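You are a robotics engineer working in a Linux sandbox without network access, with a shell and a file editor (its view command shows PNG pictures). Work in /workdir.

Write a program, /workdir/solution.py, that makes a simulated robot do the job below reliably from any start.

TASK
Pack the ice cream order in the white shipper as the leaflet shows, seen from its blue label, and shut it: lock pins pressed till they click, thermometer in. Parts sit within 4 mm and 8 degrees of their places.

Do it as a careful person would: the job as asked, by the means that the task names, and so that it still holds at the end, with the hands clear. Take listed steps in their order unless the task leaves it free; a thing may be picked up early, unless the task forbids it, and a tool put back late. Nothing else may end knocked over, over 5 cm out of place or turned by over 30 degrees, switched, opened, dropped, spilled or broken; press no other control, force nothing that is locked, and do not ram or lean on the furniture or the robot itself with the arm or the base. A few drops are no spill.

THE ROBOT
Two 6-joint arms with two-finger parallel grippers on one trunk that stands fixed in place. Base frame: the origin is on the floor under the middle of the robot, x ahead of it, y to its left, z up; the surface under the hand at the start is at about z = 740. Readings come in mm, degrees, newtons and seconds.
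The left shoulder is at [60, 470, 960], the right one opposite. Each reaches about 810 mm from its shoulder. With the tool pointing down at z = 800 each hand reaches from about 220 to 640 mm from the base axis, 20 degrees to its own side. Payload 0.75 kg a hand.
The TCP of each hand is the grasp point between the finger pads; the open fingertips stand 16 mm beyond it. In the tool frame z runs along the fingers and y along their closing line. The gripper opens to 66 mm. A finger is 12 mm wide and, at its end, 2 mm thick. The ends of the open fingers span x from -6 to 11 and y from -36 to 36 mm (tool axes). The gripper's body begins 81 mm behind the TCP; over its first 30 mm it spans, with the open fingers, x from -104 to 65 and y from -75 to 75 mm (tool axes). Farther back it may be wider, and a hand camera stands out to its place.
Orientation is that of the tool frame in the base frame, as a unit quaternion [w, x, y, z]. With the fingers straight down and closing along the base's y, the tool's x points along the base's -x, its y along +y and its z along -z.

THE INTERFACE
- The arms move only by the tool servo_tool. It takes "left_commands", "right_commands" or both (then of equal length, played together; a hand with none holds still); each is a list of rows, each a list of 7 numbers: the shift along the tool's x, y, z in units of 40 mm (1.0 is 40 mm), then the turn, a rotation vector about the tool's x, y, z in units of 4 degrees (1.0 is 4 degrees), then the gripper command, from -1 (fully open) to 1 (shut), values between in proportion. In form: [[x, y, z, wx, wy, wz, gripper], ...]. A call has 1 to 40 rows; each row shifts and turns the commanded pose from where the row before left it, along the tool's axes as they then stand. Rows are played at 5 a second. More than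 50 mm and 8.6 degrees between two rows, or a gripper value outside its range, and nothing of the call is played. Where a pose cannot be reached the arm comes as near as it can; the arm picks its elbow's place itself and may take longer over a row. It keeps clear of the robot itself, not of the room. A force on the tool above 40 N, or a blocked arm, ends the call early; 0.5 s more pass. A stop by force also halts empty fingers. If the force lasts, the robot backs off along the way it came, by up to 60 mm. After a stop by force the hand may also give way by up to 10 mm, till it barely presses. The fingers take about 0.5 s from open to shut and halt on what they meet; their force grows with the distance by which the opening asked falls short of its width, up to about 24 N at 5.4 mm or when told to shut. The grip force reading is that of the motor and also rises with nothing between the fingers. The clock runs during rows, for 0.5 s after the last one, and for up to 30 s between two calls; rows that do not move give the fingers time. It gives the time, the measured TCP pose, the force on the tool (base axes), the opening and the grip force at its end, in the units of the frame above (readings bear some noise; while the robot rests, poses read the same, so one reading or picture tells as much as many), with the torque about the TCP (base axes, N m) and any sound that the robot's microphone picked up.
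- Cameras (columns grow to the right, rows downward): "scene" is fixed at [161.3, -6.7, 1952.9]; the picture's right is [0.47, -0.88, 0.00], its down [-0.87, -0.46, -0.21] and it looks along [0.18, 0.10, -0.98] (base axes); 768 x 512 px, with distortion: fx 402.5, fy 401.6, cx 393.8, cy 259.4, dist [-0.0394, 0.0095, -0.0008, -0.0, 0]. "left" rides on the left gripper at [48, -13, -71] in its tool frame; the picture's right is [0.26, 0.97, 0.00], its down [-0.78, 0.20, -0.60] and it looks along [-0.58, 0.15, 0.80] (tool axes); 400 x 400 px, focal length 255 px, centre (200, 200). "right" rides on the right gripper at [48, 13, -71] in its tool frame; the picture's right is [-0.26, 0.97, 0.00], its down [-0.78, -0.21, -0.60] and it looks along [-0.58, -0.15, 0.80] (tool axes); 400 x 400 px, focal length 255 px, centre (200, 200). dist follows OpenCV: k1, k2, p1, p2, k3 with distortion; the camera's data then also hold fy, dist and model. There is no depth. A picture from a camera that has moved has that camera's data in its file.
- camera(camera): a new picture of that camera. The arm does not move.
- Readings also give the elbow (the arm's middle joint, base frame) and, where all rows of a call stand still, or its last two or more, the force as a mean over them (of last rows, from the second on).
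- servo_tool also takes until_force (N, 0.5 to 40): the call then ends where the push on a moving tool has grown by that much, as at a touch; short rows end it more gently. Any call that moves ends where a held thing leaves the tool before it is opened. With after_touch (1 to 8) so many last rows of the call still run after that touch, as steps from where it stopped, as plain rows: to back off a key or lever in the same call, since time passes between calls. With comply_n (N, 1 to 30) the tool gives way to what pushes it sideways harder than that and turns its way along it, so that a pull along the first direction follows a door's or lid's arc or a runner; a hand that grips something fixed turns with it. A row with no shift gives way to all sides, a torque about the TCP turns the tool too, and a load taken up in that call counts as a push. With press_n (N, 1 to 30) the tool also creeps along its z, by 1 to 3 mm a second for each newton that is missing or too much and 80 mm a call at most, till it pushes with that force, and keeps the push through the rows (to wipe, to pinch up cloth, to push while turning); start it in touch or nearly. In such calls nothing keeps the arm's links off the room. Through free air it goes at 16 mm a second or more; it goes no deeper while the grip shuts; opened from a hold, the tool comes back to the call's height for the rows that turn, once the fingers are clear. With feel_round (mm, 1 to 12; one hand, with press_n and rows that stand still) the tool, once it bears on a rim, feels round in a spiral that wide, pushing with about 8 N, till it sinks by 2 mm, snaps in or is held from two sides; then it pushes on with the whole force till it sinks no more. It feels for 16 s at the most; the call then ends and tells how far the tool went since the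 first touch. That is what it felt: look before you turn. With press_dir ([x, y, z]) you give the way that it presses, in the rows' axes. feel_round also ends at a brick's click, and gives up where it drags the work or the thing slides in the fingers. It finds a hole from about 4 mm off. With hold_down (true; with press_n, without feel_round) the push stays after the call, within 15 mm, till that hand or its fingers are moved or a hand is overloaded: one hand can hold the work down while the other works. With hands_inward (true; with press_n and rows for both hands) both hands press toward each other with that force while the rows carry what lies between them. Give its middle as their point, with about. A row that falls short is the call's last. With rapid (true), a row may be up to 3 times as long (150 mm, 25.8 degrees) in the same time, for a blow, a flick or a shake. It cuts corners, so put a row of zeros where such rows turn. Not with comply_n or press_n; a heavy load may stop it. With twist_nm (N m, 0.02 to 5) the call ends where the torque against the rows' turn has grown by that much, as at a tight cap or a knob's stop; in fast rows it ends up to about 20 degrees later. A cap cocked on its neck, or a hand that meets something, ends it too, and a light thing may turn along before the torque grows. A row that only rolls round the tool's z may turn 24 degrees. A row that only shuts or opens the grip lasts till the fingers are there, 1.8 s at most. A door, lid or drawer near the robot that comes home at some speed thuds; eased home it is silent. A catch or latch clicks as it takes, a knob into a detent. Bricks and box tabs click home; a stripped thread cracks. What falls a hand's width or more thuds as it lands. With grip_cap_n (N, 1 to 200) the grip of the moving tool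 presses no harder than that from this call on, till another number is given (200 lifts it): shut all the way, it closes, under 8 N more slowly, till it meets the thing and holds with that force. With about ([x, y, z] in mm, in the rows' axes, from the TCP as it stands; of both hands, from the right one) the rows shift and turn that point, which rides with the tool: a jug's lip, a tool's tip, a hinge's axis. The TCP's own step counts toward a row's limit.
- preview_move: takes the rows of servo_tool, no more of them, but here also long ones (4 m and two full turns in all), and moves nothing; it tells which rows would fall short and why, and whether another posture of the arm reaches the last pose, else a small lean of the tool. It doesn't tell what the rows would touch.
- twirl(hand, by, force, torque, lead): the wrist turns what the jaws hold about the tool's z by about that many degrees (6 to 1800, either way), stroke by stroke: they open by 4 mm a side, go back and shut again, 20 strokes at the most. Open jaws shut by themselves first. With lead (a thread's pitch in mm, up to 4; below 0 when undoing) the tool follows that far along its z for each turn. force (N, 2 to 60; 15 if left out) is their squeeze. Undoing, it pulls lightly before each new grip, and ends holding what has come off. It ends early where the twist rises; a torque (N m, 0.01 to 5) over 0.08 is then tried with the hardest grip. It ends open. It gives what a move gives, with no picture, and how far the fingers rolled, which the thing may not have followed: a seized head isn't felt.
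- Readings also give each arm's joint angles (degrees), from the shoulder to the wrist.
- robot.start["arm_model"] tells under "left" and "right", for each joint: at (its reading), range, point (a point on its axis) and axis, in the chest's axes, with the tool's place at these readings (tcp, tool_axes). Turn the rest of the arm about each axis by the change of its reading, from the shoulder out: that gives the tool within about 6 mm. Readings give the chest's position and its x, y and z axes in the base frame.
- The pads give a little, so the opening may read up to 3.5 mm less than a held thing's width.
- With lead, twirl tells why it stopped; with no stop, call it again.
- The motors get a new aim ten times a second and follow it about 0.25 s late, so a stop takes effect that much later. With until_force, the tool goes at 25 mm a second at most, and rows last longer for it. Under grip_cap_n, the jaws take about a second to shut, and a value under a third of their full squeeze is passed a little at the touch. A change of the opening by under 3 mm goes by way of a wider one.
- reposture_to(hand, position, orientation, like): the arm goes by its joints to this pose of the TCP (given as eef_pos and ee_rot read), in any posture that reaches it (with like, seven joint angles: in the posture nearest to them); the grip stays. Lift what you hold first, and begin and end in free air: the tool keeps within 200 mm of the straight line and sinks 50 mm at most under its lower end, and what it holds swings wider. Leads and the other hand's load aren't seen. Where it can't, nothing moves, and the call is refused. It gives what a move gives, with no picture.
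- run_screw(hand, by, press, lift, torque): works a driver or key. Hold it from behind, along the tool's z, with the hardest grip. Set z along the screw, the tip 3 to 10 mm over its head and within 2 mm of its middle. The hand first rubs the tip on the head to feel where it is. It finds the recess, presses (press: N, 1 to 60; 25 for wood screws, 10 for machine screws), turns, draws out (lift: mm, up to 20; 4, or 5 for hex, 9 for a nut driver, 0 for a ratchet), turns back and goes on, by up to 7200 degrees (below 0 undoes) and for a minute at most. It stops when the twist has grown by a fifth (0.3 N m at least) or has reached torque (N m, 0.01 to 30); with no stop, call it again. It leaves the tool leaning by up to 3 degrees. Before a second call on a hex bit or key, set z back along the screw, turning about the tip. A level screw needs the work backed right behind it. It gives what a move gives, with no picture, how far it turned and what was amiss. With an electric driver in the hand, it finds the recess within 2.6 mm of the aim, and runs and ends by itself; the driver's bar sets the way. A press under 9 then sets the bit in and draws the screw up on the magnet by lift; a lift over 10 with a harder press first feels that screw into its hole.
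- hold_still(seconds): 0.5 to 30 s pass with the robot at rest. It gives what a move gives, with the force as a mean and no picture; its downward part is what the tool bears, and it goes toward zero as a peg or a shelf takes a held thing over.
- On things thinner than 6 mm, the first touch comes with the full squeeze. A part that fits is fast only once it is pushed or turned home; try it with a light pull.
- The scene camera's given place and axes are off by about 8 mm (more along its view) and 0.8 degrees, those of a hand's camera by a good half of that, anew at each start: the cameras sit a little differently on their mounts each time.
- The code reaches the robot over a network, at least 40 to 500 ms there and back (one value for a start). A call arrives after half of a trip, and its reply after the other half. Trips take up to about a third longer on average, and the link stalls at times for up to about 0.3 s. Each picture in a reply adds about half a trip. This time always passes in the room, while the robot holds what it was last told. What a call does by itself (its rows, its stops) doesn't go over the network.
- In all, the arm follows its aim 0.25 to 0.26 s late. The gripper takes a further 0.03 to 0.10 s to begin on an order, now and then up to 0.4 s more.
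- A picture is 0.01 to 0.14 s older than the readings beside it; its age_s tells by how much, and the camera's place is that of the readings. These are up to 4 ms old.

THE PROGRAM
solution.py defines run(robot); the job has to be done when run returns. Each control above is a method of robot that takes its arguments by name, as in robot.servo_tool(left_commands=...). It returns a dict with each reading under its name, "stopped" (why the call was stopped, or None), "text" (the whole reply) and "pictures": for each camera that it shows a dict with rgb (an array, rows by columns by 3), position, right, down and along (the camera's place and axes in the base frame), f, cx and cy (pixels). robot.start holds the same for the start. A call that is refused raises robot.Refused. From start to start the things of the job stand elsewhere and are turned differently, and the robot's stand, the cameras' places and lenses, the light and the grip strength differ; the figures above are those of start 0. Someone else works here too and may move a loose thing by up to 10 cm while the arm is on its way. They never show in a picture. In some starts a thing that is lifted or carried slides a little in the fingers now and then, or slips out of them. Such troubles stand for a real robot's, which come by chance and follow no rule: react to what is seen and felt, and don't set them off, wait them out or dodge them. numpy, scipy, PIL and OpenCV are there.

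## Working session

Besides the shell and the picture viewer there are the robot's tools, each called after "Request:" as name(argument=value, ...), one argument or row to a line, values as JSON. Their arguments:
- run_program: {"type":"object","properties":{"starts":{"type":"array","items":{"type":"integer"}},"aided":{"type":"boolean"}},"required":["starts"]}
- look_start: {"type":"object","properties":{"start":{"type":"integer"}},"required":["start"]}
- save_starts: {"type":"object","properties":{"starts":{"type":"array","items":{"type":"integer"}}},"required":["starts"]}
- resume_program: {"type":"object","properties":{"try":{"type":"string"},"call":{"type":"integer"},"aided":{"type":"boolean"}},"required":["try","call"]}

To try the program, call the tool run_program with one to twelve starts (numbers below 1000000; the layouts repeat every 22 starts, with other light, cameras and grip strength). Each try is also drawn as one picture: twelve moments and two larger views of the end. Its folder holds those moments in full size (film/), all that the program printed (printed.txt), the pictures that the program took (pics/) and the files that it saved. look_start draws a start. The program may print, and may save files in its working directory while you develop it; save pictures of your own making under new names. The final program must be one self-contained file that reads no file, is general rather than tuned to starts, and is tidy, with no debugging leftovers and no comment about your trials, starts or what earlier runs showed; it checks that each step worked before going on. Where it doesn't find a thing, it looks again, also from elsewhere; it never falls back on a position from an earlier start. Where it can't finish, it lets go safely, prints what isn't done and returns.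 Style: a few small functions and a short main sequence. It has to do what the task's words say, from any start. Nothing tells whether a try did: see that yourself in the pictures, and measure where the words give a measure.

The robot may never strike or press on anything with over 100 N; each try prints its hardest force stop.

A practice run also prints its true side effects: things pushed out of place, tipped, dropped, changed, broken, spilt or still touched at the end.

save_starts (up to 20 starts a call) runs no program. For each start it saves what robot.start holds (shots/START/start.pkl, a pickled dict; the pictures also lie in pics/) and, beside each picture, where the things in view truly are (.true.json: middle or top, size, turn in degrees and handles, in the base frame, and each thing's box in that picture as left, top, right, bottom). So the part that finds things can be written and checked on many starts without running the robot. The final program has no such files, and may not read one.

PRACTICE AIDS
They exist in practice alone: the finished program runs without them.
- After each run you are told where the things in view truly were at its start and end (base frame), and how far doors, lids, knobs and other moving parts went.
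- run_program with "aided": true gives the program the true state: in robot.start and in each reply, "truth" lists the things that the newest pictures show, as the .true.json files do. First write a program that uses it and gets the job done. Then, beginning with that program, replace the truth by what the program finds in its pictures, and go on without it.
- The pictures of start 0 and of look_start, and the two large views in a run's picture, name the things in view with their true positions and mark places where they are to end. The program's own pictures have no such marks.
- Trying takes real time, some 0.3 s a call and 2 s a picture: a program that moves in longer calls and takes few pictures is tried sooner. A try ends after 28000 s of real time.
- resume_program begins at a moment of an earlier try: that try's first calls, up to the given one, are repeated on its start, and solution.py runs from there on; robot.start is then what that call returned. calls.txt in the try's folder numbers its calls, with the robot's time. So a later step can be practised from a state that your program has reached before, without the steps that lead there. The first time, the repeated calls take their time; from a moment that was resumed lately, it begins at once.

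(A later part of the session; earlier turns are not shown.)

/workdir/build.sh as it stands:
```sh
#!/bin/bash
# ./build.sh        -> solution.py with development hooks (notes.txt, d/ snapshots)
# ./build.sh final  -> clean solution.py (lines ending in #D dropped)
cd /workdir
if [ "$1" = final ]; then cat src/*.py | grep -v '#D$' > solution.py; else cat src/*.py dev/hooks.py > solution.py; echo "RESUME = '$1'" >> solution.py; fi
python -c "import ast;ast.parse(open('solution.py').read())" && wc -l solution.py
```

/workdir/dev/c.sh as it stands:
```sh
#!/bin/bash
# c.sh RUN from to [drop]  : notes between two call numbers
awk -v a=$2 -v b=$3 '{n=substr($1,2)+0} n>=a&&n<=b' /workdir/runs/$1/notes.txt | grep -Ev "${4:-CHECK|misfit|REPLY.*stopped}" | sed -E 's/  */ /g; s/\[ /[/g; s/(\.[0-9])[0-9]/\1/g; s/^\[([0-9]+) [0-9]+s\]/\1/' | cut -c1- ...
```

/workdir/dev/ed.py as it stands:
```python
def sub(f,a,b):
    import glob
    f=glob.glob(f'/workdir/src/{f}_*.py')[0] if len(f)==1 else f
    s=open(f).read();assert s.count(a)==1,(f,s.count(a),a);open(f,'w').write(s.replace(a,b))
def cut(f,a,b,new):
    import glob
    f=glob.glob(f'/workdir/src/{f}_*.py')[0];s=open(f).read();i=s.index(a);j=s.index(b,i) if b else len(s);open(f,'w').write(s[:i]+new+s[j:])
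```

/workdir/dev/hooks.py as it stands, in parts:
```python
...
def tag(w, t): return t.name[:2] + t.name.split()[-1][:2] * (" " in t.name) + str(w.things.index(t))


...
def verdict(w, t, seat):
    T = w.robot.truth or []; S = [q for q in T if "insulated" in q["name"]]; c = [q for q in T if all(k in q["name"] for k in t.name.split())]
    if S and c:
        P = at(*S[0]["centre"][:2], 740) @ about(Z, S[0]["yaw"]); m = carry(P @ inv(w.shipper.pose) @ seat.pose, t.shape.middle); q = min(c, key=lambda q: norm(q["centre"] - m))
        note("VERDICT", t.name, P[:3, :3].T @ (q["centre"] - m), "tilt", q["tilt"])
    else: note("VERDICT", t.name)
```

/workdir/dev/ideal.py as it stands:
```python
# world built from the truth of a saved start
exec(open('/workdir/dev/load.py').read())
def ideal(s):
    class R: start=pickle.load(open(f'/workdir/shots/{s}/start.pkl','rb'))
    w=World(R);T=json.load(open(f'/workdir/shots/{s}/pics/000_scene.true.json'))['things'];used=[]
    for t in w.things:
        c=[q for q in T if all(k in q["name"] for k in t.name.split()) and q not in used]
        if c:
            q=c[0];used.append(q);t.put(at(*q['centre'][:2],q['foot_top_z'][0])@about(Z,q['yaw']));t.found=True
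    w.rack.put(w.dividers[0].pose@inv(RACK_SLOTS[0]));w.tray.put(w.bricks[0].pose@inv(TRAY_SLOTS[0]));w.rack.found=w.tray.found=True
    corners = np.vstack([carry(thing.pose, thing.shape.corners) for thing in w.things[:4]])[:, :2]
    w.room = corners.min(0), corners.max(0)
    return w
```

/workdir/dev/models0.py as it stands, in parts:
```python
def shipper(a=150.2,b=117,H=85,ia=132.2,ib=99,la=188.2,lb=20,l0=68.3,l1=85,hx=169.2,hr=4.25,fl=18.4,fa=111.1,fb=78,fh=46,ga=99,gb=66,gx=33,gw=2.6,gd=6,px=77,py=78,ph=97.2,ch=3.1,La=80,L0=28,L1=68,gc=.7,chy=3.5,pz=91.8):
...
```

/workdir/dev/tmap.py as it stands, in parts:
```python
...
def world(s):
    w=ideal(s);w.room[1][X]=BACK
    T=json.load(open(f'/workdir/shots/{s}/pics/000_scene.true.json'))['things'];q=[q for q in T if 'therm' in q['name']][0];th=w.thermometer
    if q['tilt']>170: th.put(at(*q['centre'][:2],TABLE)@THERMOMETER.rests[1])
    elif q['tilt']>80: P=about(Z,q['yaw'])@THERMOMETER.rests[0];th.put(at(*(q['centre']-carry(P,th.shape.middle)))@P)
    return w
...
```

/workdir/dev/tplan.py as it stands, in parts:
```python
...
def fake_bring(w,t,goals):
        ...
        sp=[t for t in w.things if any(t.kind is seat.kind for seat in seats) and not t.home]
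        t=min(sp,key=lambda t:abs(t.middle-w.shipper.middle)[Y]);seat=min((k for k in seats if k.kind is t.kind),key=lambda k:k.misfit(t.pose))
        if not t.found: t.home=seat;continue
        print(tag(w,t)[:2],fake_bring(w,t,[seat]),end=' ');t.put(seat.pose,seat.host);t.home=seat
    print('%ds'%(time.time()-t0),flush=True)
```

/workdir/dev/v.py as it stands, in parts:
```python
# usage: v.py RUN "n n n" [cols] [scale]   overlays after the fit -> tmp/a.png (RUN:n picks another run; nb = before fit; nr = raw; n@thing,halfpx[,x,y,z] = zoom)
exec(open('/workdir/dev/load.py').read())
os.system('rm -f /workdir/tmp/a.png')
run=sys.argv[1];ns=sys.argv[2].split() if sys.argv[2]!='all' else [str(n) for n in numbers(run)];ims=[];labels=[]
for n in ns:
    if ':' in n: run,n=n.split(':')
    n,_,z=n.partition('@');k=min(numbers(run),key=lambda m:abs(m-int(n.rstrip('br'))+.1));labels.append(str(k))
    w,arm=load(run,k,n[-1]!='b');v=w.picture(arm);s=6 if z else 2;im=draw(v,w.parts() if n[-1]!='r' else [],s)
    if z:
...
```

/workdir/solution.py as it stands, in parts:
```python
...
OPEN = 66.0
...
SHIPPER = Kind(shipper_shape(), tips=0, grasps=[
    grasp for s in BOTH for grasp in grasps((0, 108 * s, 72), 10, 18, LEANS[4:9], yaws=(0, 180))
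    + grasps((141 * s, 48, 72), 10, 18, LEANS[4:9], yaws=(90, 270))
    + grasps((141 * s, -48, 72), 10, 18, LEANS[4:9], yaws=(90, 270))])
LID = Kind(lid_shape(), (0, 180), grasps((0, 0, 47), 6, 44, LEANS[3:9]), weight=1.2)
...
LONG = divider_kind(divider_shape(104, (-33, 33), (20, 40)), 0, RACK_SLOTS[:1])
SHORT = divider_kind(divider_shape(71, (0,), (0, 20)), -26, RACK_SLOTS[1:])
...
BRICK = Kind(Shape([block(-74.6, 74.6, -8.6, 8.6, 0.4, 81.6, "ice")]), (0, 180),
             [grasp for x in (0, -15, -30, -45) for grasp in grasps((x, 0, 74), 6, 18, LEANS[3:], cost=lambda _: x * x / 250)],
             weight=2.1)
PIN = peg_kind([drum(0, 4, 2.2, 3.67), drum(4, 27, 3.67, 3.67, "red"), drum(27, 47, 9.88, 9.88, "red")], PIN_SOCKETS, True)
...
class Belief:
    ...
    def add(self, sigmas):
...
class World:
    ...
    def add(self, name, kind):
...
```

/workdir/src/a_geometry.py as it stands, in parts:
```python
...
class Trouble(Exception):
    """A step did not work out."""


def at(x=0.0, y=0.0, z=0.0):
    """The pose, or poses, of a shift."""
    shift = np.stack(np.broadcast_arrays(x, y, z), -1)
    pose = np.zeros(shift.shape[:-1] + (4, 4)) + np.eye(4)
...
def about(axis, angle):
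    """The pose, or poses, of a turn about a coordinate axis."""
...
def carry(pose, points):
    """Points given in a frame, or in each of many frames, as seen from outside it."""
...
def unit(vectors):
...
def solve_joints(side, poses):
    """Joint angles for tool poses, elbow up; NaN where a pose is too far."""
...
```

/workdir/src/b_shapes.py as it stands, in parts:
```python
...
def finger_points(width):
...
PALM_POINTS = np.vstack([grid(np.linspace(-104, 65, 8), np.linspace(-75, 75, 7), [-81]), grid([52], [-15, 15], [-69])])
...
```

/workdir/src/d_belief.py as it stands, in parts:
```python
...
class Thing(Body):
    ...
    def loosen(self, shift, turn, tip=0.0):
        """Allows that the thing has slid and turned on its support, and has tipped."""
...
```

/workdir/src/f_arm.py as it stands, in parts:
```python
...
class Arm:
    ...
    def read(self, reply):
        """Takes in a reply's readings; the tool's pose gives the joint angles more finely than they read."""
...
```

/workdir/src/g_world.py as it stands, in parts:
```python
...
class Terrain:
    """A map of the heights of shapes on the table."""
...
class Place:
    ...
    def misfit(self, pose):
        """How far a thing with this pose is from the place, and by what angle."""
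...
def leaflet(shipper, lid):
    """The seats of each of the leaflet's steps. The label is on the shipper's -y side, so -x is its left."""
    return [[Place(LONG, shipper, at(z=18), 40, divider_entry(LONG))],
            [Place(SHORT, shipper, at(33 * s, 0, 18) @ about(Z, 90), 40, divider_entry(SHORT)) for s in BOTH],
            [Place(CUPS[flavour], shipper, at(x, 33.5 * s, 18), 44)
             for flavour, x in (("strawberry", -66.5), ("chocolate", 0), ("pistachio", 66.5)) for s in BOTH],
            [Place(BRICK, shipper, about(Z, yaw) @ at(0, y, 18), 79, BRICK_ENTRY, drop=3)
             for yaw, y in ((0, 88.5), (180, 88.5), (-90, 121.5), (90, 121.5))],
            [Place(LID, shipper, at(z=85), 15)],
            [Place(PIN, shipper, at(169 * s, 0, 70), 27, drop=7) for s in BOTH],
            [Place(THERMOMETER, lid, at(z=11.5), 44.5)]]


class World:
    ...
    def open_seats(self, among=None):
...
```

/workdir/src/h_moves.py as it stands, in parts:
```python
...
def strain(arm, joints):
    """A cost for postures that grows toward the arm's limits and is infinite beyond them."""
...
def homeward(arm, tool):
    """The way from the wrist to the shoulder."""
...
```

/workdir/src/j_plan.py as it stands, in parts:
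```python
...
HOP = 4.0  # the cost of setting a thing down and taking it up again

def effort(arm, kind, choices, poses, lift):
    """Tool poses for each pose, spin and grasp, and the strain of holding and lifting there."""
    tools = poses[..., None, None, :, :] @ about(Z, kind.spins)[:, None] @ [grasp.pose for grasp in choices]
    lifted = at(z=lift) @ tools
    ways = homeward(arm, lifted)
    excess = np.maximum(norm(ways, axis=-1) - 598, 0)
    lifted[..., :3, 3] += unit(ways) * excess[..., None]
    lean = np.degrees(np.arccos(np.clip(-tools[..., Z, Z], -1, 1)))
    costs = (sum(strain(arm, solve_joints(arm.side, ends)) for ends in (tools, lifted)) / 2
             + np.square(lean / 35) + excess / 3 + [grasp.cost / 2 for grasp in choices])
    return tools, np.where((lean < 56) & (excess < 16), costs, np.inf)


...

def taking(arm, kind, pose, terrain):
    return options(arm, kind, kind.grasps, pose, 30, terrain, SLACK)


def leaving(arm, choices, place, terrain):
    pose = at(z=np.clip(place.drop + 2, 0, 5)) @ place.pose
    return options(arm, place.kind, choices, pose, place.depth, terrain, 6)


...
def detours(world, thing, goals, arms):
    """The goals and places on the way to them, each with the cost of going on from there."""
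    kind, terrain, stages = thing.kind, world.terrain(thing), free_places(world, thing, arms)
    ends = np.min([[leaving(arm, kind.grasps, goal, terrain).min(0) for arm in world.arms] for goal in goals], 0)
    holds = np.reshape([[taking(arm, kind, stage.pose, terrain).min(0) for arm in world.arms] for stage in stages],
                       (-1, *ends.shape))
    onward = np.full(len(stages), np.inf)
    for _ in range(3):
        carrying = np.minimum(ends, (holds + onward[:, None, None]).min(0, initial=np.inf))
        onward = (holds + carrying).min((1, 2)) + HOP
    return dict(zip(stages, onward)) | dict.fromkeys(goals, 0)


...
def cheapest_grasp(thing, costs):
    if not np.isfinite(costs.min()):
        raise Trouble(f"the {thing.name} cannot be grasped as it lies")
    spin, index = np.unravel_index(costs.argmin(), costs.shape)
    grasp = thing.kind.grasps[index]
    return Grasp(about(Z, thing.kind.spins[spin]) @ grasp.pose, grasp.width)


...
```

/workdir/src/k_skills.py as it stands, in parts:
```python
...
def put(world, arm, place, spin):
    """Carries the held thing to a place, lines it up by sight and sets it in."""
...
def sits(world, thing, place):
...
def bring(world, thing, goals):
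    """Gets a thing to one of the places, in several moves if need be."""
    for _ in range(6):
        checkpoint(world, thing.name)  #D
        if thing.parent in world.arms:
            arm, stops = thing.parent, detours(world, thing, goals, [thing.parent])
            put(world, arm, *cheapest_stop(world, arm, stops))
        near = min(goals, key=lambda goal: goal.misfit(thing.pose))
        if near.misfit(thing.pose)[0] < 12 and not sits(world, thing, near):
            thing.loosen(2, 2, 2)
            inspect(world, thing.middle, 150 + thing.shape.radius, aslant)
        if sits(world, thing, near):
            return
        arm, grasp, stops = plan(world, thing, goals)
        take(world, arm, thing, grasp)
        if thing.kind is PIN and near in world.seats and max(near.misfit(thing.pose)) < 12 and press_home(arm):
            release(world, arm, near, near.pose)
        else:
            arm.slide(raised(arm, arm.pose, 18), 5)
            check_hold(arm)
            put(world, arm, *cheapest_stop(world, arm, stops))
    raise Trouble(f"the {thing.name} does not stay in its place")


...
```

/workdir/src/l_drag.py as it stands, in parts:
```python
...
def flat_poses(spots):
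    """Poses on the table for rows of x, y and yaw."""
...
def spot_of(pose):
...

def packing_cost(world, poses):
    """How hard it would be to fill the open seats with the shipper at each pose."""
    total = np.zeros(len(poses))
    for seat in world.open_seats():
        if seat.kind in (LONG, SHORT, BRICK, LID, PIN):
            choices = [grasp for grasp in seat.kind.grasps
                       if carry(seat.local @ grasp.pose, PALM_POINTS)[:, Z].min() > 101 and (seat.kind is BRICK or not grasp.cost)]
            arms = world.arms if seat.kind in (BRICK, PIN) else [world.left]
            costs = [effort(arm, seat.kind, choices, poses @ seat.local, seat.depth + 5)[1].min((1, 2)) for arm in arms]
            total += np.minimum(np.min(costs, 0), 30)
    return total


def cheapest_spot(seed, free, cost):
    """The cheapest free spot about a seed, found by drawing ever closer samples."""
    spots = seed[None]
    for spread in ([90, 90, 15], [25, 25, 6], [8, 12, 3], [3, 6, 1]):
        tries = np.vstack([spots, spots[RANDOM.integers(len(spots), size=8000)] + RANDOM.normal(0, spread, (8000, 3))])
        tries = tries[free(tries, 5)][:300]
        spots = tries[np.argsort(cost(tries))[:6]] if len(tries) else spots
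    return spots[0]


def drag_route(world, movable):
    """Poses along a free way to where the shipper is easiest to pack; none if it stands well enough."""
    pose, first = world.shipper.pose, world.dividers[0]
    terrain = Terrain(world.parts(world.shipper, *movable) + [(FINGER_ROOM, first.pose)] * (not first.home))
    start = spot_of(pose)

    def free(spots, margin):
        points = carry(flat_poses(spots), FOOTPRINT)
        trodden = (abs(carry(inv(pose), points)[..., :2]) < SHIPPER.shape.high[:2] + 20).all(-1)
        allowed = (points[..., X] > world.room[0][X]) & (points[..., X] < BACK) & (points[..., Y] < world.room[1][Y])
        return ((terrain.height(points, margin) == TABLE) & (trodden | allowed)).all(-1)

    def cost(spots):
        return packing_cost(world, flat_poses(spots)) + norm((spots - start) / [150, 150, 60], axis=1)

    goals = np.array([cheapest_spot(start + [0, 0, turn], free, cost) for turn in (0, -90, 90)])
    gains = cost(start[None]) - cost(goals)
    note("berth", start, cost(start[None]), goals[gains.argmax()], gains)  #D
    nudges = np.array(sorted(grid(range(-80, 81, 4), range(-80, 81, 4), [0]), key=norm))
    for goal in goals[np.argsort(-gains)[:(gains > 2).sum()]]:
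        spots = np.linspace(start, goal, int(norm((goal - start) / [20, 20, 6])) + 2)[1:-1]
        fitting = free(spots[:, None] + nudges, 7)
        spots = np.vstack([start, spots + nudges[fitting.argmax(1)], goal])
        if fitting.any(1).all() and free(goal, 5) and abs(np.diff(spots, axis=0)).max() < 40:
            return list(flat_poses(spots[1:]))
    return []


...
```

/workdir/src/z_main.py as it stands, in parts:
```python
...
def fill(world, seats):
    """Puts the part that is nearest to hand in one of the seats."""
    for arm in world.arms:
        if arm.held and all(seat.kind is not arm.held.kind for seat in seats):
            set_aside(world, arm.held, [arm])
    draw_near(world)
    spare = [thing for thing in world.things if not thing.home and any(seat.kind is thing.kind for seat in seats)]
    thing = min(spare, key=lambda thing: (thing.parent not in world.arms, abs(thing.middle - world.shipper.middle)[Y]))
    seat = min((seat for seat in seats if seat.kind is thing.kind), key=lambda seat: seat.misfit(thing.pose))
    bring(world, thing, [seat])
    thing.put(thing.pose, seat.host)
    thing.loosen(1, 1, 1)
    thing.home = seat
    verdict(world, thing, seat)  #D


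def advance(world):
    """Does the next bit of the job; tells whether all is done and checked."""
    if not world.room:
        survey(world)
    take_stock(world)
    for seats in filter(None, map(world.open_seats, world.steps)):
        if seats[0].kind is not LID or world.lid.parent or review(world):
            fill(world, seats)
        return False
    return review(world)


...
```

```bash
cd /workdir && cat > tmp/e.py <<'EOF'
exec(open('/workdir/dev/ed.py').read())
sub('g','at(z=11.5), 44.5)','at(z=11.5), 44.5, drop=1)')
cut('j','def effort(','def taking(','''def effort(arm, tools, lift):
    """The strain of holding and lifting with the tool at each pose."""
    lifted = at(z=lift) @ tools
    ways = homeward(arm, lifted)
    excess = np.maximum(norm(ways, axis=-1) - 598, 0)
    lifted[..., :3, 3] += unit(ways) * excess[..., None]
    lean = np.degrees(np.arccos(np.clip(-tools[..., Z, Z], -1, 1)))
    costs = sum(strain(arm, solve_joints(arm.side, ends)) for ends in (tools, lifted)) / 2 + np.square(lean / 35) + excess / 3
    return np.where((lean < 56) & (excess < 16), costs, np.inf)


def options(arm, kind, choices, pose, lift, terrain, slack):
    """Tool poses and costs for each spin and grasp of a thing at a pose, with the hand opened by the slack."""
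    tools = pose[..., None, None, :, :] @ about(Z, kind.spins)[:, None] @ [grasp.pose for grasp in choices]
    costs = (effort(arm, tools, lift) if arm else np.zeros(tools.shape[:-2])) + [grasp.cost / 2 for grasp in choices]
    usable = np.isfinite(costs)
    spread = np.array([finger_points(min(grasp.width + slack, OPEN)) for grasp in choices])
    fingers, palm = carry(tools[usable], spread[np.nonzero(usable)[-1]]), carry(tools[usable], PALM_POINTS)
    for points, margin, gap, cost in ((fingers, 1, -3, np.inf), (fingers, 1, 1, 6), (fingers, 4, 1, 1.5),
                                      (fingers, 9, 1, 0.7), (palm, 16, 4, np.inf), (palm, 22, 14, 1)):
        costs[usable] += np.where(terrain.gap(points, margin) < gap, cost, 0)
    return tools, costs


''')
sub('j','terrain, SLACK)','terrain, SLACK)[1]')
sub('j','terrain, 6)','terrain, 6)[1]')
sub('j','onward = (holds + carrying).min((1, 2)) + HOP','onward = (holds + carrying).min((1, 2)) + [HOP * (2 if stage.host else 1) for stage in stages]')
sub('j','raise Trouble(f"the {thing.name} cannot be grasped as it lies")','raise Unreachable(f"the {thing.name} cannot be grasped as it lies")')
sub('a','''    """A step did not work out."""
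''','''    """A step did not work out."""


class Unreachable(Trouble):
    """No arm can move a thing as things stand."""
''')
cut('l','def packing_cost(','def cheapest_spot','''def packing_needs(world):
    """For each open seat that is hard to reach: the arms, the tool poses on the shipper, their costs and the lift."""
    pose = world.shipper.pose
    for seat in world.open_seats():
        if seat.kind in (LONG, SHORT, BRICK, LID, PIN):
            terrain = Terrain([(SHIPPER.shape, pose)] + [(LID.shape, pose @ at(z=85))] * (seat.kind is PIN))
            tools, costs = options(None, seat.kind, seat.kind.grasps, at(z=4) @ seat.pose, 0, terrain, 6)
            good = (costs < 5) & (tools[..., Z, Z] < -0.6)
            yield world.arms if seat.kind in (BRICK, PIN) else [world.left], inv(pose) @ tools[good], costs[good], seat.depth


''')
sub('l','''        return packing_cost(world, flat_poses(spots)) + norm((spots - start) / [150, 150, 60], axis=1)
''','''        return norm((spots - start) / [150, 150, 60], axis=1) + sum(
            np.min([effort(arm, flat_poses(spots)[:, None] @ tools, lift) + costs for arm in arms], (0, 2), initial=30)
            for arms, tools, costs, lift in needs)
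''')
sub('l','start = spot_of(pose)','start, needs = spot_of(pose), list(packing_needs(world))')
sub('l','[:300]','[:200]')
sub('k','''        if sits(world, thing, near):
            return
''','''        if sits(world, thing, near):
            return near
''')
sub('k','"""Gets a thing to one of the places, in several moves if need be."""','"""Gets a thing to one of the places, in several moves if need be, and tells to which."""')
cut('z','    thing = min(spare','def advance','''    spare.sort(key=lambda thing: (thing.parent not in world.arms, abs(thing.middle - world.shipper.middle)[Y]))
    for thing in spare:
        with contextlib.suppress(Unreachable):
            thing.home = bring(world, thing, [seat for seat in seats if seat.kind is thing.kind])
            thing.put(thing.pose, thing.home.host)
            thing.loosen(1, 1, 1)
            verdict(world, thing, thing.home)  #D
            return
    raise Trouble(f"the {spare[0].name} cannot be grasped as it lies")


''')
s=open('/workdir/dev/tplan.py').read();i=s.index("        t=min(sp");j=s.index("    print('%ds'")
s=s[:i]+'''        for t in sorted(sp,key=lambda t:abs(t.middle-w.shipper.middle)[Y]):
            G=[k for k in seats if k.kind is t.kind]
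            if not t.found: break
            o=fake_bring(w,t,G);print(tag(w,t)[:2],o,end=' ')
            if o!='FAIL': break
        t.home=min(G,key=lambda k:k.misfit(t.pose));t.put(t.home.pose,t.home.host)
'''+s[j:]
open('/workdir/dev/tplan.py','w').write(s)
EOF
python tmp/e.py
(timeout 550 python dev/tplan.py 0 1 4 5 6 19 > tmp/p1.txt 2>&1 &  timeout 550 python dev/tplan.py 11 12 15 16 14 20 > tmp/p2.txt 2>&1; wait); cat tmp/p1.txt tmp/p2.txt | sed 's/lo L0.0 sh L0.0 sh L0.0//; s/\(st\|ch\|pi\) \(R0.0\)\?L0.[01] //g' | cut -c1-420 | head -40
```

```text
0 drag [519. 189. -89.]  ic R0/0L0/0 ic R0/0L0/1 ic R0/0L0/1 ic R0/0L0/1 li L0/0 lo L0/0 lo R0/1 th L0/0(20,H) 21s
1 drag [575. 219. -83.]  ic R2/2L0/0 ic R0/1L0/0 ic R0/0L0/1 ic R0/0L1/2 li L0/0 lo L0/0 lo R0/4 th L0/0(90,0)L0/2(50,H) 23s
4 aside th19 L1/0(-180,-1) drag [570. 271.  96.]  ic R2/1L1/0 ic R0/1L1/0 ic R0/0L1/0 ic R0/0L0/2 li L0/0 lo L0/0 lo L0/1 th L0/1(-130,0)L0/2(50,H) 22s
5 drag [575. 218. -83.]  ic R2/1L1/0 ic R0/1L1/0 ic R0/0L0/1 ic R0/0L1/3 li L0/0 lo L0/0 lo R0/4 th L0/3(140,0)L0/2(50,H) 21s
6 aside th19 L1/0(-180,-1) drag [574. 348. -82.]  st L1/1 ic L1/0 ic L3/2 ic R2/1L0/0 ic R0/1L0/0 li L0/0 lo L0/0 lo L0/1 th R0/2(140,0)L2/2(45,H) 17s
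19 drag [570. 257. -84.]  ic R2/2L0/0 ic R0/1L0/0 ic R0/0L1/0 ic R0/0L1/2 li L0/0 lo L0/0 lo L0/2 th L0/2(45,H) 16s
11 aside th19 L3/0(90,0) drag [571. 277. -83.]  ic R2/1L1/0 ic R0/1L1/0 ic R0/0L1/0 ic R0/0L0/2 li L0/0 lo L0/0 lo L0/1 th L2/1(-130,0)L0/2(50,H) 23s
12 aside th19 L0/0(-180,-1) drag [568. 398. -83.]  st L1/1 ic L1/0 ic L3/2 ic R2/1L0/0 ic R0/0L0/2 li L0/0 lo L0/0 lo L0/0 th L1/1(-130,0)L0/2(50,H) 16s
15 aside th19 L9/0(-89,0) drag [565. 303. -84.]  pi L1/3 ic R2/1L1/0 ic R0/1L1/0 ic R0/0L1/0 ic R0/0L0/2 li L0/0 lo L0/0 lo L0/1 th L8/3(-49,H) 24s
16 drag [520.  95. -86.]  ch FAIL pi R0/1 ch R0/0L1/2L0/0 st R0/0L1/2L0/0 ch R0/0L1/2L0/1 st R0/0L1/2L0/1 pi R0/0L1/2L0/1 ic R0/0 ic R0/1 ic R0/0L4/2 ic R0/0L4/2 li L0/0 lo L0/0 lo R0/0 th L0/1(-130,0)L0/2(50,H) 24s
14 drag [569. 284. -83.]  pi L1/3 ic R2/2L0/0 ic R1/1L0/0 ic R0/0L0/0 ic R0/0L0/2 li L0/0 lo L0/0 lo L0/1 th L1/0(90,0)L0/2(50,H) 21s
20 drag [566. 300. -84.]  ic R2/1L1/0 ic R0/1L1/0 ic R0/0L1/0 ic R0/0L0/2 li L0/0 lo L0/0 lo L0/1 th L0/2(50,H) 25s
```

```bash
cd /workdir && cat > dev/lint.py <<'EOF'
import ast,builtins,sys,symtable,re
src=open('/workdir/solution.py').read();top=symtable.symtable(src,'s','exec')
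defined={s.get_name() for s in top.get_symbols() if s.is_assigned() or s.is_imported() or s.is_namespace()}|set(dir(builtins));used=set()
def walk(t):
    for s in t.get_symbols():
        if s.is_referenced() and (s.is_global() or t is top):
            used.add(s.get_name())
            if s.get_name() not in defined: print('undefined',s.get_name(),'in',t.get_name())
    for c in t.get_children(): walk(c)
walk(top);print('unused',sorted(defined-used-set(dir(builtins))))
print('long lines',sum(len(l)>120 and not l.endswith('#D') for l in src.split('# ---- development hooks')[0].split('\n')))
EOF
./build.sh && python dev/lint.py | head
```

```text
2049 solution.py
unused ['keep_views', 'report', 'run', 'traceback']
long lines 10
```

Request:
run_program(
  starts=[0,1,4,6,11,12,15,16,17,19],
  aided=true,
)

```text
start 0: the simulator could not run this start; take another

start 1: the simulator could not run this start; take another

start 4: the program ran to its end; ended at 2480 s after 1040 calls; force stops 0; side effects: none; picture: runs/024_start4/film.png
truly, at the start (base frame, mm): insulated shipper middle [700.0, 170.0, 788.0], turned 172.0 degrees; shipper lid middle [506.0, 587.0, 768.0], turned 0.0 degrees; slim ice brick middle [599.0, -40.0, 789.0], turned 0.0 degrees; slim ice brick middle [599.0, -90.0, 789.0], turned 0.0 degrees; slim ice brick middle [599.0, -140.0, 789.0], turned 0.0 degrees; slim ice brick middle [599.0, -190.0, 789.0], turned 0.0 degrees; strawberry ice cream cup middle [391.0, -115.0, 774.0], turned -90.0 degrees; strawberry ice cream cup middle [625.0, -317.0, 766.0], turned 143.0 degrees; chocolate ice cream cup middle [490.0, -321.0, 766.0], turned -71.0 degrees; chocolate ice cream cup middle [355.0, -295.0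, 766.0], turned 24.0 degrees; pistachio ice cream cup middle [391.0, -40.0, 774.0], turned -40.0 degrees; pistachio ice cream cup middle [472.0, -170.0, 774.0], turned -118.0 degrees; long card divider middle [406.0, 240.0, 768.0], turned -90.0 degrees; short card divider middle [364.0, 318.0, 768.0], turned -90.0 degrees; short card divider middle [364.0, 162.0, 768.0], turned -90.0 degrees; dial thermometer middle [551.0, 331.0, 769.0], turned -19.0 degrees
truly, at the end (base frame, mm): insulated shipper middle [550.0, 276.0, 788.0], turned 95.0 degrees; shipper lid middle [551.0, 276.0, 853.0], turned -85.0 degrees; dial thermometer middle [551.0, 276.0, 865.0], turned 145.0 degrees; lock pin middle [535.0, 445.0, 834.0], turned 105.0 degrees; lock pin middle [566.0, 108.0, 834.0], turned -76.0 degrees; teal t-shirt middle [511.0, -519.0, 784.0], its own corners (two of the hem, then the upper outer ends) [[523.0, -588.0, 741.0], [519.0, -378.0, 749.0], [573.0, -465.0, 741.0], [562.0, -504.0, 741.0]], the middle of its top edge [584.0, -449.0, 741.0], 14% lying open; narrow tray middle [380.0, 222.0, 767.0], turned -88.0 degrees
Mishap: the long divider cannot be grasped as it lies.
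Mishap: the chocolate cup has moved.
Mishap: something is in the left hand's way.
The order is packed and shut.

start 6: the program ran to its end; ended at 2177 s after 1036 calls; force stops 5, the hardest at 40 N; side effects: fo pin is still touched; picture: runs/024_start6/film.png
truly, at the start (base frame, mm): insulated shipper middle [617.0, 314.0, 788.0], turned -93.0 degrees; shipper lid middle [522.0, 674.0, 768.0], turned -4.0 degrees; slim ice brick middle [599.0, 60.0, 789.0], turned 0.0 degrees; slim ice brick middle [599.0, 10.0, 789.0], turned 0.0 degrees; slim ice brick middle [599.0, -40.0, 789.0], turned 0.0 degrees; slim ice brick middle [599.0, -90.0, 789.0], turned 0.0 degrees; strawberry ice cream cup middle [486.0, -196.0, 766.0], turned 170.0 degrees; strawberry ice cream cup middle [469.0, -90.0, 774.0], turned -115.0 degrees; chocolate ice cream cup middle [391.0, -90.0, 774.0], turned -65.0 degrees; chocolate ice cream cup middle [469.0, 60.0, 774.0], turned -90.0 degrees; pistachio ice cream cup middle [391.0, 60.0, 774.0], turned -40.0 degrees; pistachio ice cream cup middle [469.0, -15.0, 774.0], turned -65.0 degrees; long card divider middle [406.0, 340.0, 768.0], turned -90.0 degrees; short card divider middle [364.0, 418.0, 768.0], turned -90.0 degrees; short card divider middle [364.0, 262.0, 768.0], turned -90.0 degrees; dial thermometer middle [468.0, 479.0, 769.0], turned 154.0 degrees
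truly, at the end (base frame, mm): insulated shipper middle [536.0, 375.0, 788.0], turned -98.0 degrees; shipper lid middle [536.0, 374.0, 853.0], turned -98.0 degrees; dial thermometer middle [459.0, 557.0, 769.0], turned 163.0 degrees; lock pin middle [560.0, 542.0, 834.0], turned -150.0 degrees; lock pin middle [514.0, 205.0, 839.0], turned -60.0 degrees; narrow tray middle [359.0, 324.0, 767.0], turned -97.0 degrees; frozen goods tray middle [516.0, -15.0, 751.0], turned -90.0 degrees; teal t-shirt middle [511.0, -419.0, 784.0], its own corners (two of the hem, then the upper outer ends) [[523.0, -488.0, 741.0], [519.0, -278.0, 749.0], [573.0, -365.0, 741.0], [562.0, -404.0, 741.0]], the middle of its top edge [584.0, -349.0, 741.0], 14% lying open
Mishap: the lock pin does not go in.
Mishap: something is in the left hand's way.
Mishap: the left arm did not get there (stopped in row 9 (left hand): the arm was blocked (hand on something outside); the commanded pose is now the measured one).
Mishap: something is in the left hand's way.
Mishap: the left arm did not get there (stopped in row 9 (left hand): the arm was blocked; the commanded pose is now the measured one).
Mishap: the left arm did not get there (out of reach).
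Mishap: the left arm did not get there (stopped in row 8 (left hand): the force on the tool passed its limit at 40 N (the readings are from after the stop); the commanded pose is now the measured one).
Mishap: the left arm did not get there (stopped in row 8 (left hand): the force on the tool passed its limit at 40 N (the readings are from after the stop); the commanded pose is now the measured one).
Not done: lock pin, thermometer.

start 11: the program ran to its end; ended at 2320 s after 1007 calls; force stops 0; side effects: none; picture: runs/024_start11/film.png
truly, at the start (base frame, mm): insulated shipper middle [600.0, 205.0, 788.0], turned -90.0 degrees; shipper lid middle [539.0, 587.0, 768.0], turned 8.0 degrees; slim ice brick middle [599.0, -40.0, 789.0], turned 0.0 degrees; slim ice brick middle [599.0, -90.0, 789.0], turned 0.0 degrees; slim ice brick middle [599.0, -140.0, 789.0], turned 0.0 degrees; slim ice brick middle [599.0, -190.0, 789.0], turned 0.0 degrees; strawberry ice cream cup middle [391.0, -115.0, 774.0], turned -90.0 degrees; strawberry ice cream cup middle [613.0, -301.0, 766.0], turned -53.0 degrees; chocolate ice cream cup middle [351.0, -306.0, 766.0], turned 154.0 degrees; chocolate ice cream cup middle [469.0, -40.0, 774.0], turned -90.0 degrees; pistachio ice cream cup middle [391.0, -40.0, 774.0], turned -40.0 degrees; pistachio ice cream cup middle [523.0, -321.0, 766.0], turned -171.0 degrees; long card divider middle [406.0, 240.0, 768.0], turned -90.0 degrees; short card divider middle [364.0, 318.0, 768.0], turned -90.0 degrees; short card divider middle [364.0, 162.0, 768.0], turned -90.0 degrees; dial thermometer middle [423.0, 392.0, 760.0], turned -161.0 degrees
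truly, at the end (base frame, mm): insulated shipper middle [571.0, 278.0, 788.0], turned -83.0 degrees; shipper lid middle [571.0, 279.0, 853.0], turned -83.0 degrees; dial thermometer middle [570.0, 279.0, 865.0], turned -52.0 degrees; lock pin middle [592.0, 111.0, 835.0], turned 112.0 degrees; lock pin middle [550.0, 446.0, 834.0], turned -69.0 degrees; teal t-shirt middle [511.0, -519.0, 784.0], its own corners (two of the hem, then the upper outer ends) [[523.0, -588.0, 741.0], [519.0, -378.0, 749.0], [573.0, -465.0, 741.0], [562.0, -504.0, 741.0]], the middle of its top edge [584.0, -449.0, 741.0], 14% lying open; narrow tray middle [384.0, 220.0, 767.0], turned -90.0 degrees
Mishap: something is in the left hand's way.
The order is packed and shut.

start 12: the simulator could not run this start; take another

start 15: the simulator could not run this start; take another

start 16: the simulator could not run this start; take another

start 17: the program ran to its end; ended at 1990 s after 886 calls; force stops 0; side effects: none; picture: runs/024_start17/film.png
truly, at the start (base frame, mm): insulated shipper middle [531.0, 264.0, 788.0], turned -87.0 degrees; shipper lid middle [474.0, 662.0, 768.0], turned -90.0 degrees; slim ice brick middle [549.0, 10.0, 789.0], turned 0.0 degrees; slim ice brick middle [549.0, -40.0, 789.0], turned 0.0 degrees; slim ice brick middle [549.0, -90.0, 789.0], turned 0.0 degrees; slim ice brick middle [549.0, -140.0, 789.0], turned 0.0 degrees; strawberry ice cream cup middle [341.0, -65.0, 774.0], turned -90.0 degrees; strawberry ice cream cup middle [419.0, -140.0, 774.0], turned -115.0 degrees; chocolate ice cream cup middle [320.0, -263.0, 766.0], turned -136.0 degrees; chocolate ice cream cup middle [419.0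, 10.0, 774.0], turned -90.0 degrees; pistachio ice cream cup middle [341.0, 10.0, 774.0], turned -40.0 degrees; pistachio ice cream cup middle [548.0, -277.0, 766.0], turned 72.0 degrees; long card divider middle [356.0, 290.0, 768.0], turned -90.0 degrees; short card divider middle [314.0, 368.0, 768.0], turned -90.0 degrees; short card divider middle [314.0, 212.0, 768.0], turned -90.0 degrees; dial thermometer middle [299.0, 508.0, 769.0], turned -172.0 degrees
truly, at the end (base frame, mm): insulated shipper middle [531.0, 264.0, 788.0], turned -88.0 degrees; shipper lid middle [532.0, 263.0, 853.0], turned 92.0 degrees; dial thermometer middle [533.0, 262.0, 865.0], turned 71.0 degrees; lock pin middle [538.0, 95.0, 834.0], turned 166.0 degrees; teal t-shirt middle [461.0, -469.0, 784.0], its own corners (two of the hem, then the upper outer ends) [[473.0, -538.0, 741.0], [469.0, -328.0, 749.0], [522.0, -415.0, 741.0], [512.0, -454.0, 741.0]], the middle of its top edge [534.0, -399.0, 741.0], 14% lying open; narrow tray middle [335.0, 270.0, 767.0], turned -90.0 degrees
Mishap: the strawberry cup has moved.
Mishap: the left arm did not get there (stopped in row 7 (left hand): the held thing left the tool; the commanded pose is now the measured one).
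The order is packed and shut.

start 19: the program ran to its end; ended at 2023 s after 894 calls; force stops 0; side effects: none; picture: runs/024_start19/film.png
truly, at the start (base frame, mm): insulated shipper middle [585.0, 207.0, 788.0], turned -92.0 degrees; shipper lid middle [512.0, 571.0, 768.0], turned -179.0 degrees; slim ice brick middle [599.0, -40.0, 789.0], turned 0.0 degrees; slim ice brick middle [599.0, -90.0, 789.0], turned 0.0 degrees; slim ice brick middle [599.0, -140.0, 789.0], turned 0.0 degrees; slim ice brick middle [599.0, -190.0, 789.0], turned 0.0 degrees; strawberry ice cream cup middle [381.0, -133.0, 774.0], turned 42.0 degrees; strawberry ice cream cup middle [469.0, -190.0, 774.0], turned -115.0 degrees; chocolate ice cream cup middle [346.0, -276.0, 766.0], turned 120.0 degrees; chocolate ice cream cup middle [469.0, -40.0, 774.0], turned -90.0 degrees; pistachio ice cream cup middle [391.0, -40.0, 774.0], turned -40.0 degrees; pistachio ice cream cup middle [465.0, -331.0, 766.0], turned 140.0 degrees; long card divider middle [406.0, 240.0, 768.0], turned -90.0 degrees; short card divider middle [364.0, 318.0, 768.0], turned -90.0 degrees; short card divider middle [364.0, 162.0, 768.0], turned -90.0 degrees; dial thermometer middle [327.0, 361.0, 768.0], turned 93.0 degrees
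truly, at the end (base frame, mm): insulated shipper middle [570.0, 211.0, 788.0], turned -84.0 degrees; shipper lid middle [569.0, 211.0, 853.0], turned 96.0 degrees; dial thermometer middle [569.0, 210.0, 865.0], turned -53.0 degrees; lock pin middle [588.0, 42.0, 835.0], turned 164.0 degrees; lock pin middle [551.0, 378.0, 834.0], turned 84.0 degrees; teal t-shirt middle [511.0, -519.0, 784.0], its own corners (two of the hem, then the upper outer ends) [[523.0, -588.0, 741.0], [519.0, -378.0, 749.0], [572.0, -465.0, 741.0], [562.0, -504.0, 741.0]], the middle of its top edge [584.0, -449.0, 741.0], 14% lying open; narrow tray middle [384.0, 220.0, 767.0], turned -90.0 degrees
The order is packed and shut.
```

```bash
cd /workdir && for r in runs/024_*; do echo $r $(grep -c VERDICT $r/notes.txt) $(tail -1 $r/notes.txt); grep -E "MISHAP|STOCK" $r/notes.txt | cut -c1-110 | head -8; done
```

```text
runs/024_start0 0 [34 112s] offset [ 0.07 -0.28 0.34 -0.42 1.17 2.16] [0.08 0.15 0.24 0.07 0.15 0.17] [-1.9 -2.13 1.41 -0.05 0.29 0.19]
runs/024_start1 0 [46 192s] look R dira2:84 sh0:86 brtr3:68 li1:88 picu16:84 chcu14:82 lodi4:79 shdi6:89 icbr7:20! shdi5:66
runs/024_start11 18 [1007 2319s] END real 2977 cpu 261
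[62 297s] STOCK strawberry cup True 2
[244 675s] STOCK strawberry cup True 2
[319 832s] STOCK strawberry cup True 4
[681 1616s] MISHAP something is in the left hand's way
runs/024_start12 0 [32 90s] look R brtr3:90 icbr10:91 icbr9:100 icbr7:92
runs/024_start15 0 [49 197s] look R brtr3:48! picu16:89 icbr8:74 icbr7:77 icbr9:52! sh0:7! chcu14:89 icbr10:6! stcu11:12! picu15:72 dira2:45!
runs/024_start16 0 [13 45s] look L sh0:92 dira2:96 brtr3:87 shdi6:97 lodi4:92 icbr7:92 icbr8:100 icbr9:100
runs/024_start17 17 [886 1990s] END real 2731 cpu 272
[285 737s] MISHAP the strawberry cup has moved
[286 737s] STOCK strawberry cup False 2
[804 1780s] MISHAP the left arm did not get there (stopped in row 7 (left hand): the held thing left the tool;
[809 1787s] STOCK shipper True 2
[815 1800s] STOCK thermometer False 0
runs/024_start19 17 [894 2023s] END real 2757 cpu 246
runs/024_start4 17 [1040 2480s] END real 3041 cpu 320
[65 278s] STOCK chocolate cup False 3
[146 473s] MISHAP the long divider cannot be grasped as it lies
[147 473s] STOCK divider rack True 6
[225 633s] STOCK short divider True 4
[267 727s] STOCK pistachio cup True 2
[269 735s] STOCK lock pin True 2
[405 1045s] MISHAP the chocolate cup has moved
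[406 1045s] STOCK chocolate cup False 2
runs/024_start6 15 [1036 2177s] END real 3261 cpu 284
[838 1767s] MISHAP the lock pin does not go in
[867 1819s] MISHAP something is in the left hand's way
[870 1825s] MISHAP the left arm did not get there (stopped in row 9 (left hand): the arm was blocked (hand on 
[871 1825s] STOCK shipper True 2
[877 1833s] STOCK thermometer True 2
[930 1954s] MISHAP something is in the left hand's way
[933 1962s] MISHAP the left arm did not get there (stopped in row 9 (left hand): the arm was blocked; the comm
[934 1962s] STOCK shipper True 2
```

```bash
cd /workdir && cp -r src old/src_024; cat /sys/fs/cgroup/memory.events /sys/fs/cgroup/memory.peak 2>/dev/null | head -8; dev/c.sh 024_start6 715 872 "CHECK|misfit|REPLY.*stopped|look|lower" 70
```

```text
717 VERDICT lock pin [0.1 0.6 0.5 ] tilt 1
718 plan lock pin left 5.5 start 1.3 120
727 at grasp [5.5 0.6 1.9 -0.0 0.6 0.1 ] [68. 62. 50. -13. 30. 19.]
729 gripped 18.5
730 stop seat 4.1 0
739 over [0.2 -0.5 -0.0 0.0 -0.0 -0.1] in hand [-4.3 -0.0 -1.7 0.0 -0.9 0. ] [41. 56. 41. -39. 86. 96.]
746 pressed 6 [583.2 193.3 813.3 -0.1 -0.6 95.8]
747 pressed 9 [583.3 193.3 812.9 0.0 -1.3 95.4]
748 pressed 11 [583.6 193.5 812.9 0.0 -2.0 95.0]
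749 pressed 13 [583.6 193.7 812.9 0.1 -2.7 94.7]
750 pressed 15 [583.9 194.0 812.8 0.2 -3.5 94.5]
751 pressed 17 [584.3 194.1 812.7 0.2 -4.3 94.1]
761 over [0.0 0.3 0.4 -0.1 0.1 0.1] in hand [-4.6 -0.0 -1.6 0.1 0.3 -0.0] [41. 56. 42. -40. 86. 97.]
768 pressed 6 [582.1 193.7 819.4 0.3 -0.6 95.3]
769 pressed 9 [582.1 193.4 813.9 0.5 -1.1 95.1 ]
770 pressed 11 [582.4 193.7 813.1 0.5 -2.0 95.0]
771 pressed 13 [582.7 193.8 813.0 0.4 -2.6 95.0]
772 pressed 15 [583.0 193.9 813.0 0.5 -3.1 94.9]
773 pressed 17 [582.8 194.1 812.9 0.6 -3.7 94.8]
782 over [0.2 0.5 -0.2 0.0 -0.1 -0.2] in hand [-5.2 0.1 -1.3 0.4 2.3 -0.1] [42. 55. 46. -43. 84. 98.]
789 pressed 6 [576.7 193.1 819.2 -0.2 -1. 94.3]
790 pressed 9 [576.5 193.2 813.1 -0.2 -0.9 94.3]
791 pressed 11 [577. 193.3 812.7 -0.1 -1.4 94.1]
792 pressed 13 [577.2 193.4 812.7 -0.1 -2.0 93.9]
793 pressed 15 [577.3 193.6 812.8 -0.0 -2.7 93.6]
794 pressed 17 [577.5 193.9 812.9 0.0 -3.3 93.4]
803 over [0.6 -0.7 0.0 -0.0 -0.1 0.1] in hand [-5.3 0.1 -1.2 0.3 2.8 -0.0] [42. 54. 47. -43. 84. 99.]
810 pressed 6 [574.5 193.3 817.0 -0.2 -1.2 93.9]
811 pressed 9 [574.6 193.1 813.0 -0.0 -1.4 93.6 ]
812 pressed 11 [574.8 193.2 812.9 -0.1 -1.9 93.3]
813 pressed 13 [575. 193.5 812.7 0.0 -2.8 93.1]
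814 pressed 15 [575.3 193.8 812.7 0.1 -3.7 92.7]
815 pressed 17 [575.5 194.0 813.0 0.1 -4.6 92.1]
824 over [-0.7 0.5 0.1 0.0 -0.1 -0.0] in hand [-5.6 0.2 -1.1 0.4 4.0 -0.0] [43. 53. 49. -44. 83. 100.]
831 pressed 6 [571.5 192.7 818.5 -0.8 -0.7 93.5]
832 pressed 9 [571.3 193.1 813.2 -0.6 -1.0 93.2]
833 pressed 11 [571.6 193.1 813.0 -0.4 -1.8 92.6]
834 pressed 13 [571.9 193.2 812.8 -0.2 -2.6 92.2]
835 pressed 15 [572.1 193.4 812.8 -0.2 -3.2 92. ]
836 pressed 17 [572.4 193.8 812.8 -0.1 -4.3 91.3]
838 MISHAP the lock pin does not go in
839 berth [557.6 361.6 -85.7] [0.6] [559.1 362.2 -86.2] [-0.0 -1.7 -1.8]
839 stop seat 3.0 0
847 over [-0.1 0.1 -0.5 0.0 0.0 0.0] in hand [-5.7 0.0 -1.3 0.3 5.2 -0.0] [44. 52. 52. -46. 82. 101.]
853 pressed 6 [567.5 193.0 819.3 0.1 -0.5 92.7]
854 pressed 9 [567.3 192.9 813.7 0.4 -0.8 92.5]
855 pressed 11 [567.3 192.9 812.9 0.5 -1.1 92.4]
856 pressed 13 [567.5 193.0 812.8 0.5 -1.6 92.4]
857 pressed 15 [567.7 193.1 812.7 0.4 -2.0 92.3]
858 pressed 17 [568.0 193.3 812.7 0.4 -2.7 92.3]
867 MISHAP something is in the left hand's way
868 stop seat 2.8 0
870 MISHAP the left arm did not get there (stopped in row 9 (left hand): the arm was blocked (hand on something outside); the commanded pose is now the measured one)
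871 STOCK shipper True 2
```

```bash
cd /workdir && dev/c.sh 024_start6 718 746 "CHECK|misfit" 30; grep -hE "heard|pressed" runs/024_start{4,11,17,19,6}/notes.txt | sed -E 's/  */ /g' | cut -c1-90 | head -42; python dev/v.py 024_start6 "720 722 732 735 753 756" 3 1
```

```text
718 look S sh0:0! brtr3:84 dira2:88 li1:81 th19:90
718 plan lock pin left 5.5 start 1.3 120
721 look L brtr3:97 lopi18:97
723 look L lopi18:94 brtr3:93
727 at grasp [5.5 0.6 1.9 -0.0 0.6 0.1 ] [68. 62. 50. -13. 30. 19.]
729 gripped 18.5
730 stop seat 4.1 0
734 look R brtr3:82 sh0:94 li1:89 th19:100
735 look L sh0:63 li1:91 lopi18:97
737 look R brtr3:83 sh0:93 li1:93 th19:100
738 look L sh0:88 li1:92 lopi18:95
739 over [0.2 -0.5 -0.0 0.0 -0.0 -0.1] in hand [-4.3 -0.0 -1.7 0.0 -0.9 0. ] [41. 56. 41. -39. 86. 96.]
740 lower [0.3 0.3 17.7 0.1 -0.1 0.1] [0. 0. 0.]
741 lower [-0.1 0.1 11.9 -0.0 -0.0 -0.1] [0.1 -0.1 0.5]
742 lower [0.1 -0.1 6.6 0.0 -0.1 -0.1] [0.2 -0.0 0.5 ]
743 lower [-0.1 -0.3 4.0 -0.1 -0.0 -0.0] [0.1 -0.1 0.1]
744 lower [-0.0 -0.3 2.7 -0.2 -0.1 -0.2] [0.0 -0.0 -1.9]
745 lower [-0.2 -0.2 0.2 -0.2 0.0 -0.0] [-0.1 -0.0 -3. ]
746 pressed 6 [583.2 193.3 813.3 -0.1 -0.6 95.8]
[937 2238s] pressed 6 [532.99 444.54 813.49 -0.33 0. -9.46]
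[938 2240s] REPLY servo_tool {'heard': 'snap'}
[938 2240s] pressed 9 [533.25 444.49 809.7 -0.53 -0.02 -9.53]
[968 2310s] pressed 6 [565.5 109.11 812.63 0.09 -0.1 -24.41]
[969 2312s] REPLY servo_tool {'heard': 'snap'}
[969 2312s] pressed 9 [565.29 109.05 809.32 0.14 -0.05 -24.44]
[900 2082s] pressed 6 [547.79 447.47 818.06 0.37 0.02 -52.11]
[901 2084s] pressed 9 [547.63 447.34 813.05 0.23 0.27 -51.98]
[902 2086s] REPLY servo_tool {'heard': 'snap'}
[902 2086s] pressed 11 [547.77 447.2 810.07 0.23 0.08 -51.85]
[936 2159s] pressed 6 [591.11 110.84 812.64 0.11 -0.07 -52.4 ]
[937 2161s] pressed 9 [590.94 110.91 810.58 0.09 -0.12 -52.72]
[938 2163s] REPLY servo_tool {'heard': 'snap'}
[938 2163s] pressed 11 [591.11 110.76 810.18 -0.02 -0.48 -52.62]
[725 1622s] pressed 6 [526.42 429.98 817.17 0.05 -0.07 -57.36]
[726 1624s] pressed 9 [526.2 430.05 812.97 0.05 -0.03 -57.27]
[727 1626s] REPLY servo_tool {'heard': 'snap'}
[727 1626s] pressed 11 [526.49 430.17 809.68 0.03 -0.05 -57.24]
[762 1696s] pressed 6 [539.36 91.43 814.57 -0.12 -0.53 -57.65]
[763 1698s] REPLY servo_tool {'heard': 'snap'}
[763 1698s] pressed 9 [539.21 91.52 809.26 -0.14 -0.27 -57.56]
[787 1792s] pressed 6 [560.07 378.53 818.34 0.03 -0.13 -23.08]
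[788 1794s] pressed 9 [560.03 378.28 812.62 -0.02 0.02 -23.13]
[789 1796s] REPLY servo_tool {'heard': 'snap'}
[789 1796s] pressed 11 [560.03 378.62 809.99 -0.03 0.11 -23.04]
[824 1866s] pressed 6 [599.07 44.26 816.42 0.35 -0.85 81.31]
[825 1868s] REPLY servo_tool {'heard': 'snap'}
[825 1868s] pressed 9 [598.58 44.08 810.06 0.38 -0.66 80.94]
[709 1528s] pressed 6 [547.19 529.07 815.79 -0.86 -0.01 170.87]
[710 1529s] REPLY servo_tool {'heard': 'snap'}
[710 1529s] pressed 9 [547.21 528.92 810.16 -1.01 -0.11 170.82]
[746 1607s] pressed 6 [583.24 193.3 813.37 -0.19 -0.64 95.85]
[747 1609s] pressed 9 [583.33 193.34 812.93 0.05 -1.32 95.41]
[748 1611s] pressed 11 [583.67 193.58 812.92 0.02 -2.06 95.04]
[749 1613s] pressed 13 [583.69 193.72 812.99 0.13 -2.74 94.78]
[750 1615s] pressed 15 [583.98 194.07 812.8 0.22 -3.57 94.56]
[751 1617s] pressed 17 [584.33 194.18 812.79 0.27 -4.39 94.17]
[768 1644s] pressed 6 [582.12 193.72 819.4 0.35 -0.63 95.33]
[769 1647s] pressed 9 [582.12 193.49 813.9 0.52 -1.19 95.1 ]
[770 1649s] pressed 11 [582.48 193.78 813.18 0.51 -2.04 95.09]
[771 1650s] pressed 13 [582.74 193.84 813.05 0.49 -2.6 95.06]
[772 1652s] pressed 15 [583.01 193.99 813.02 0.53 -3.18 94.99]
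```

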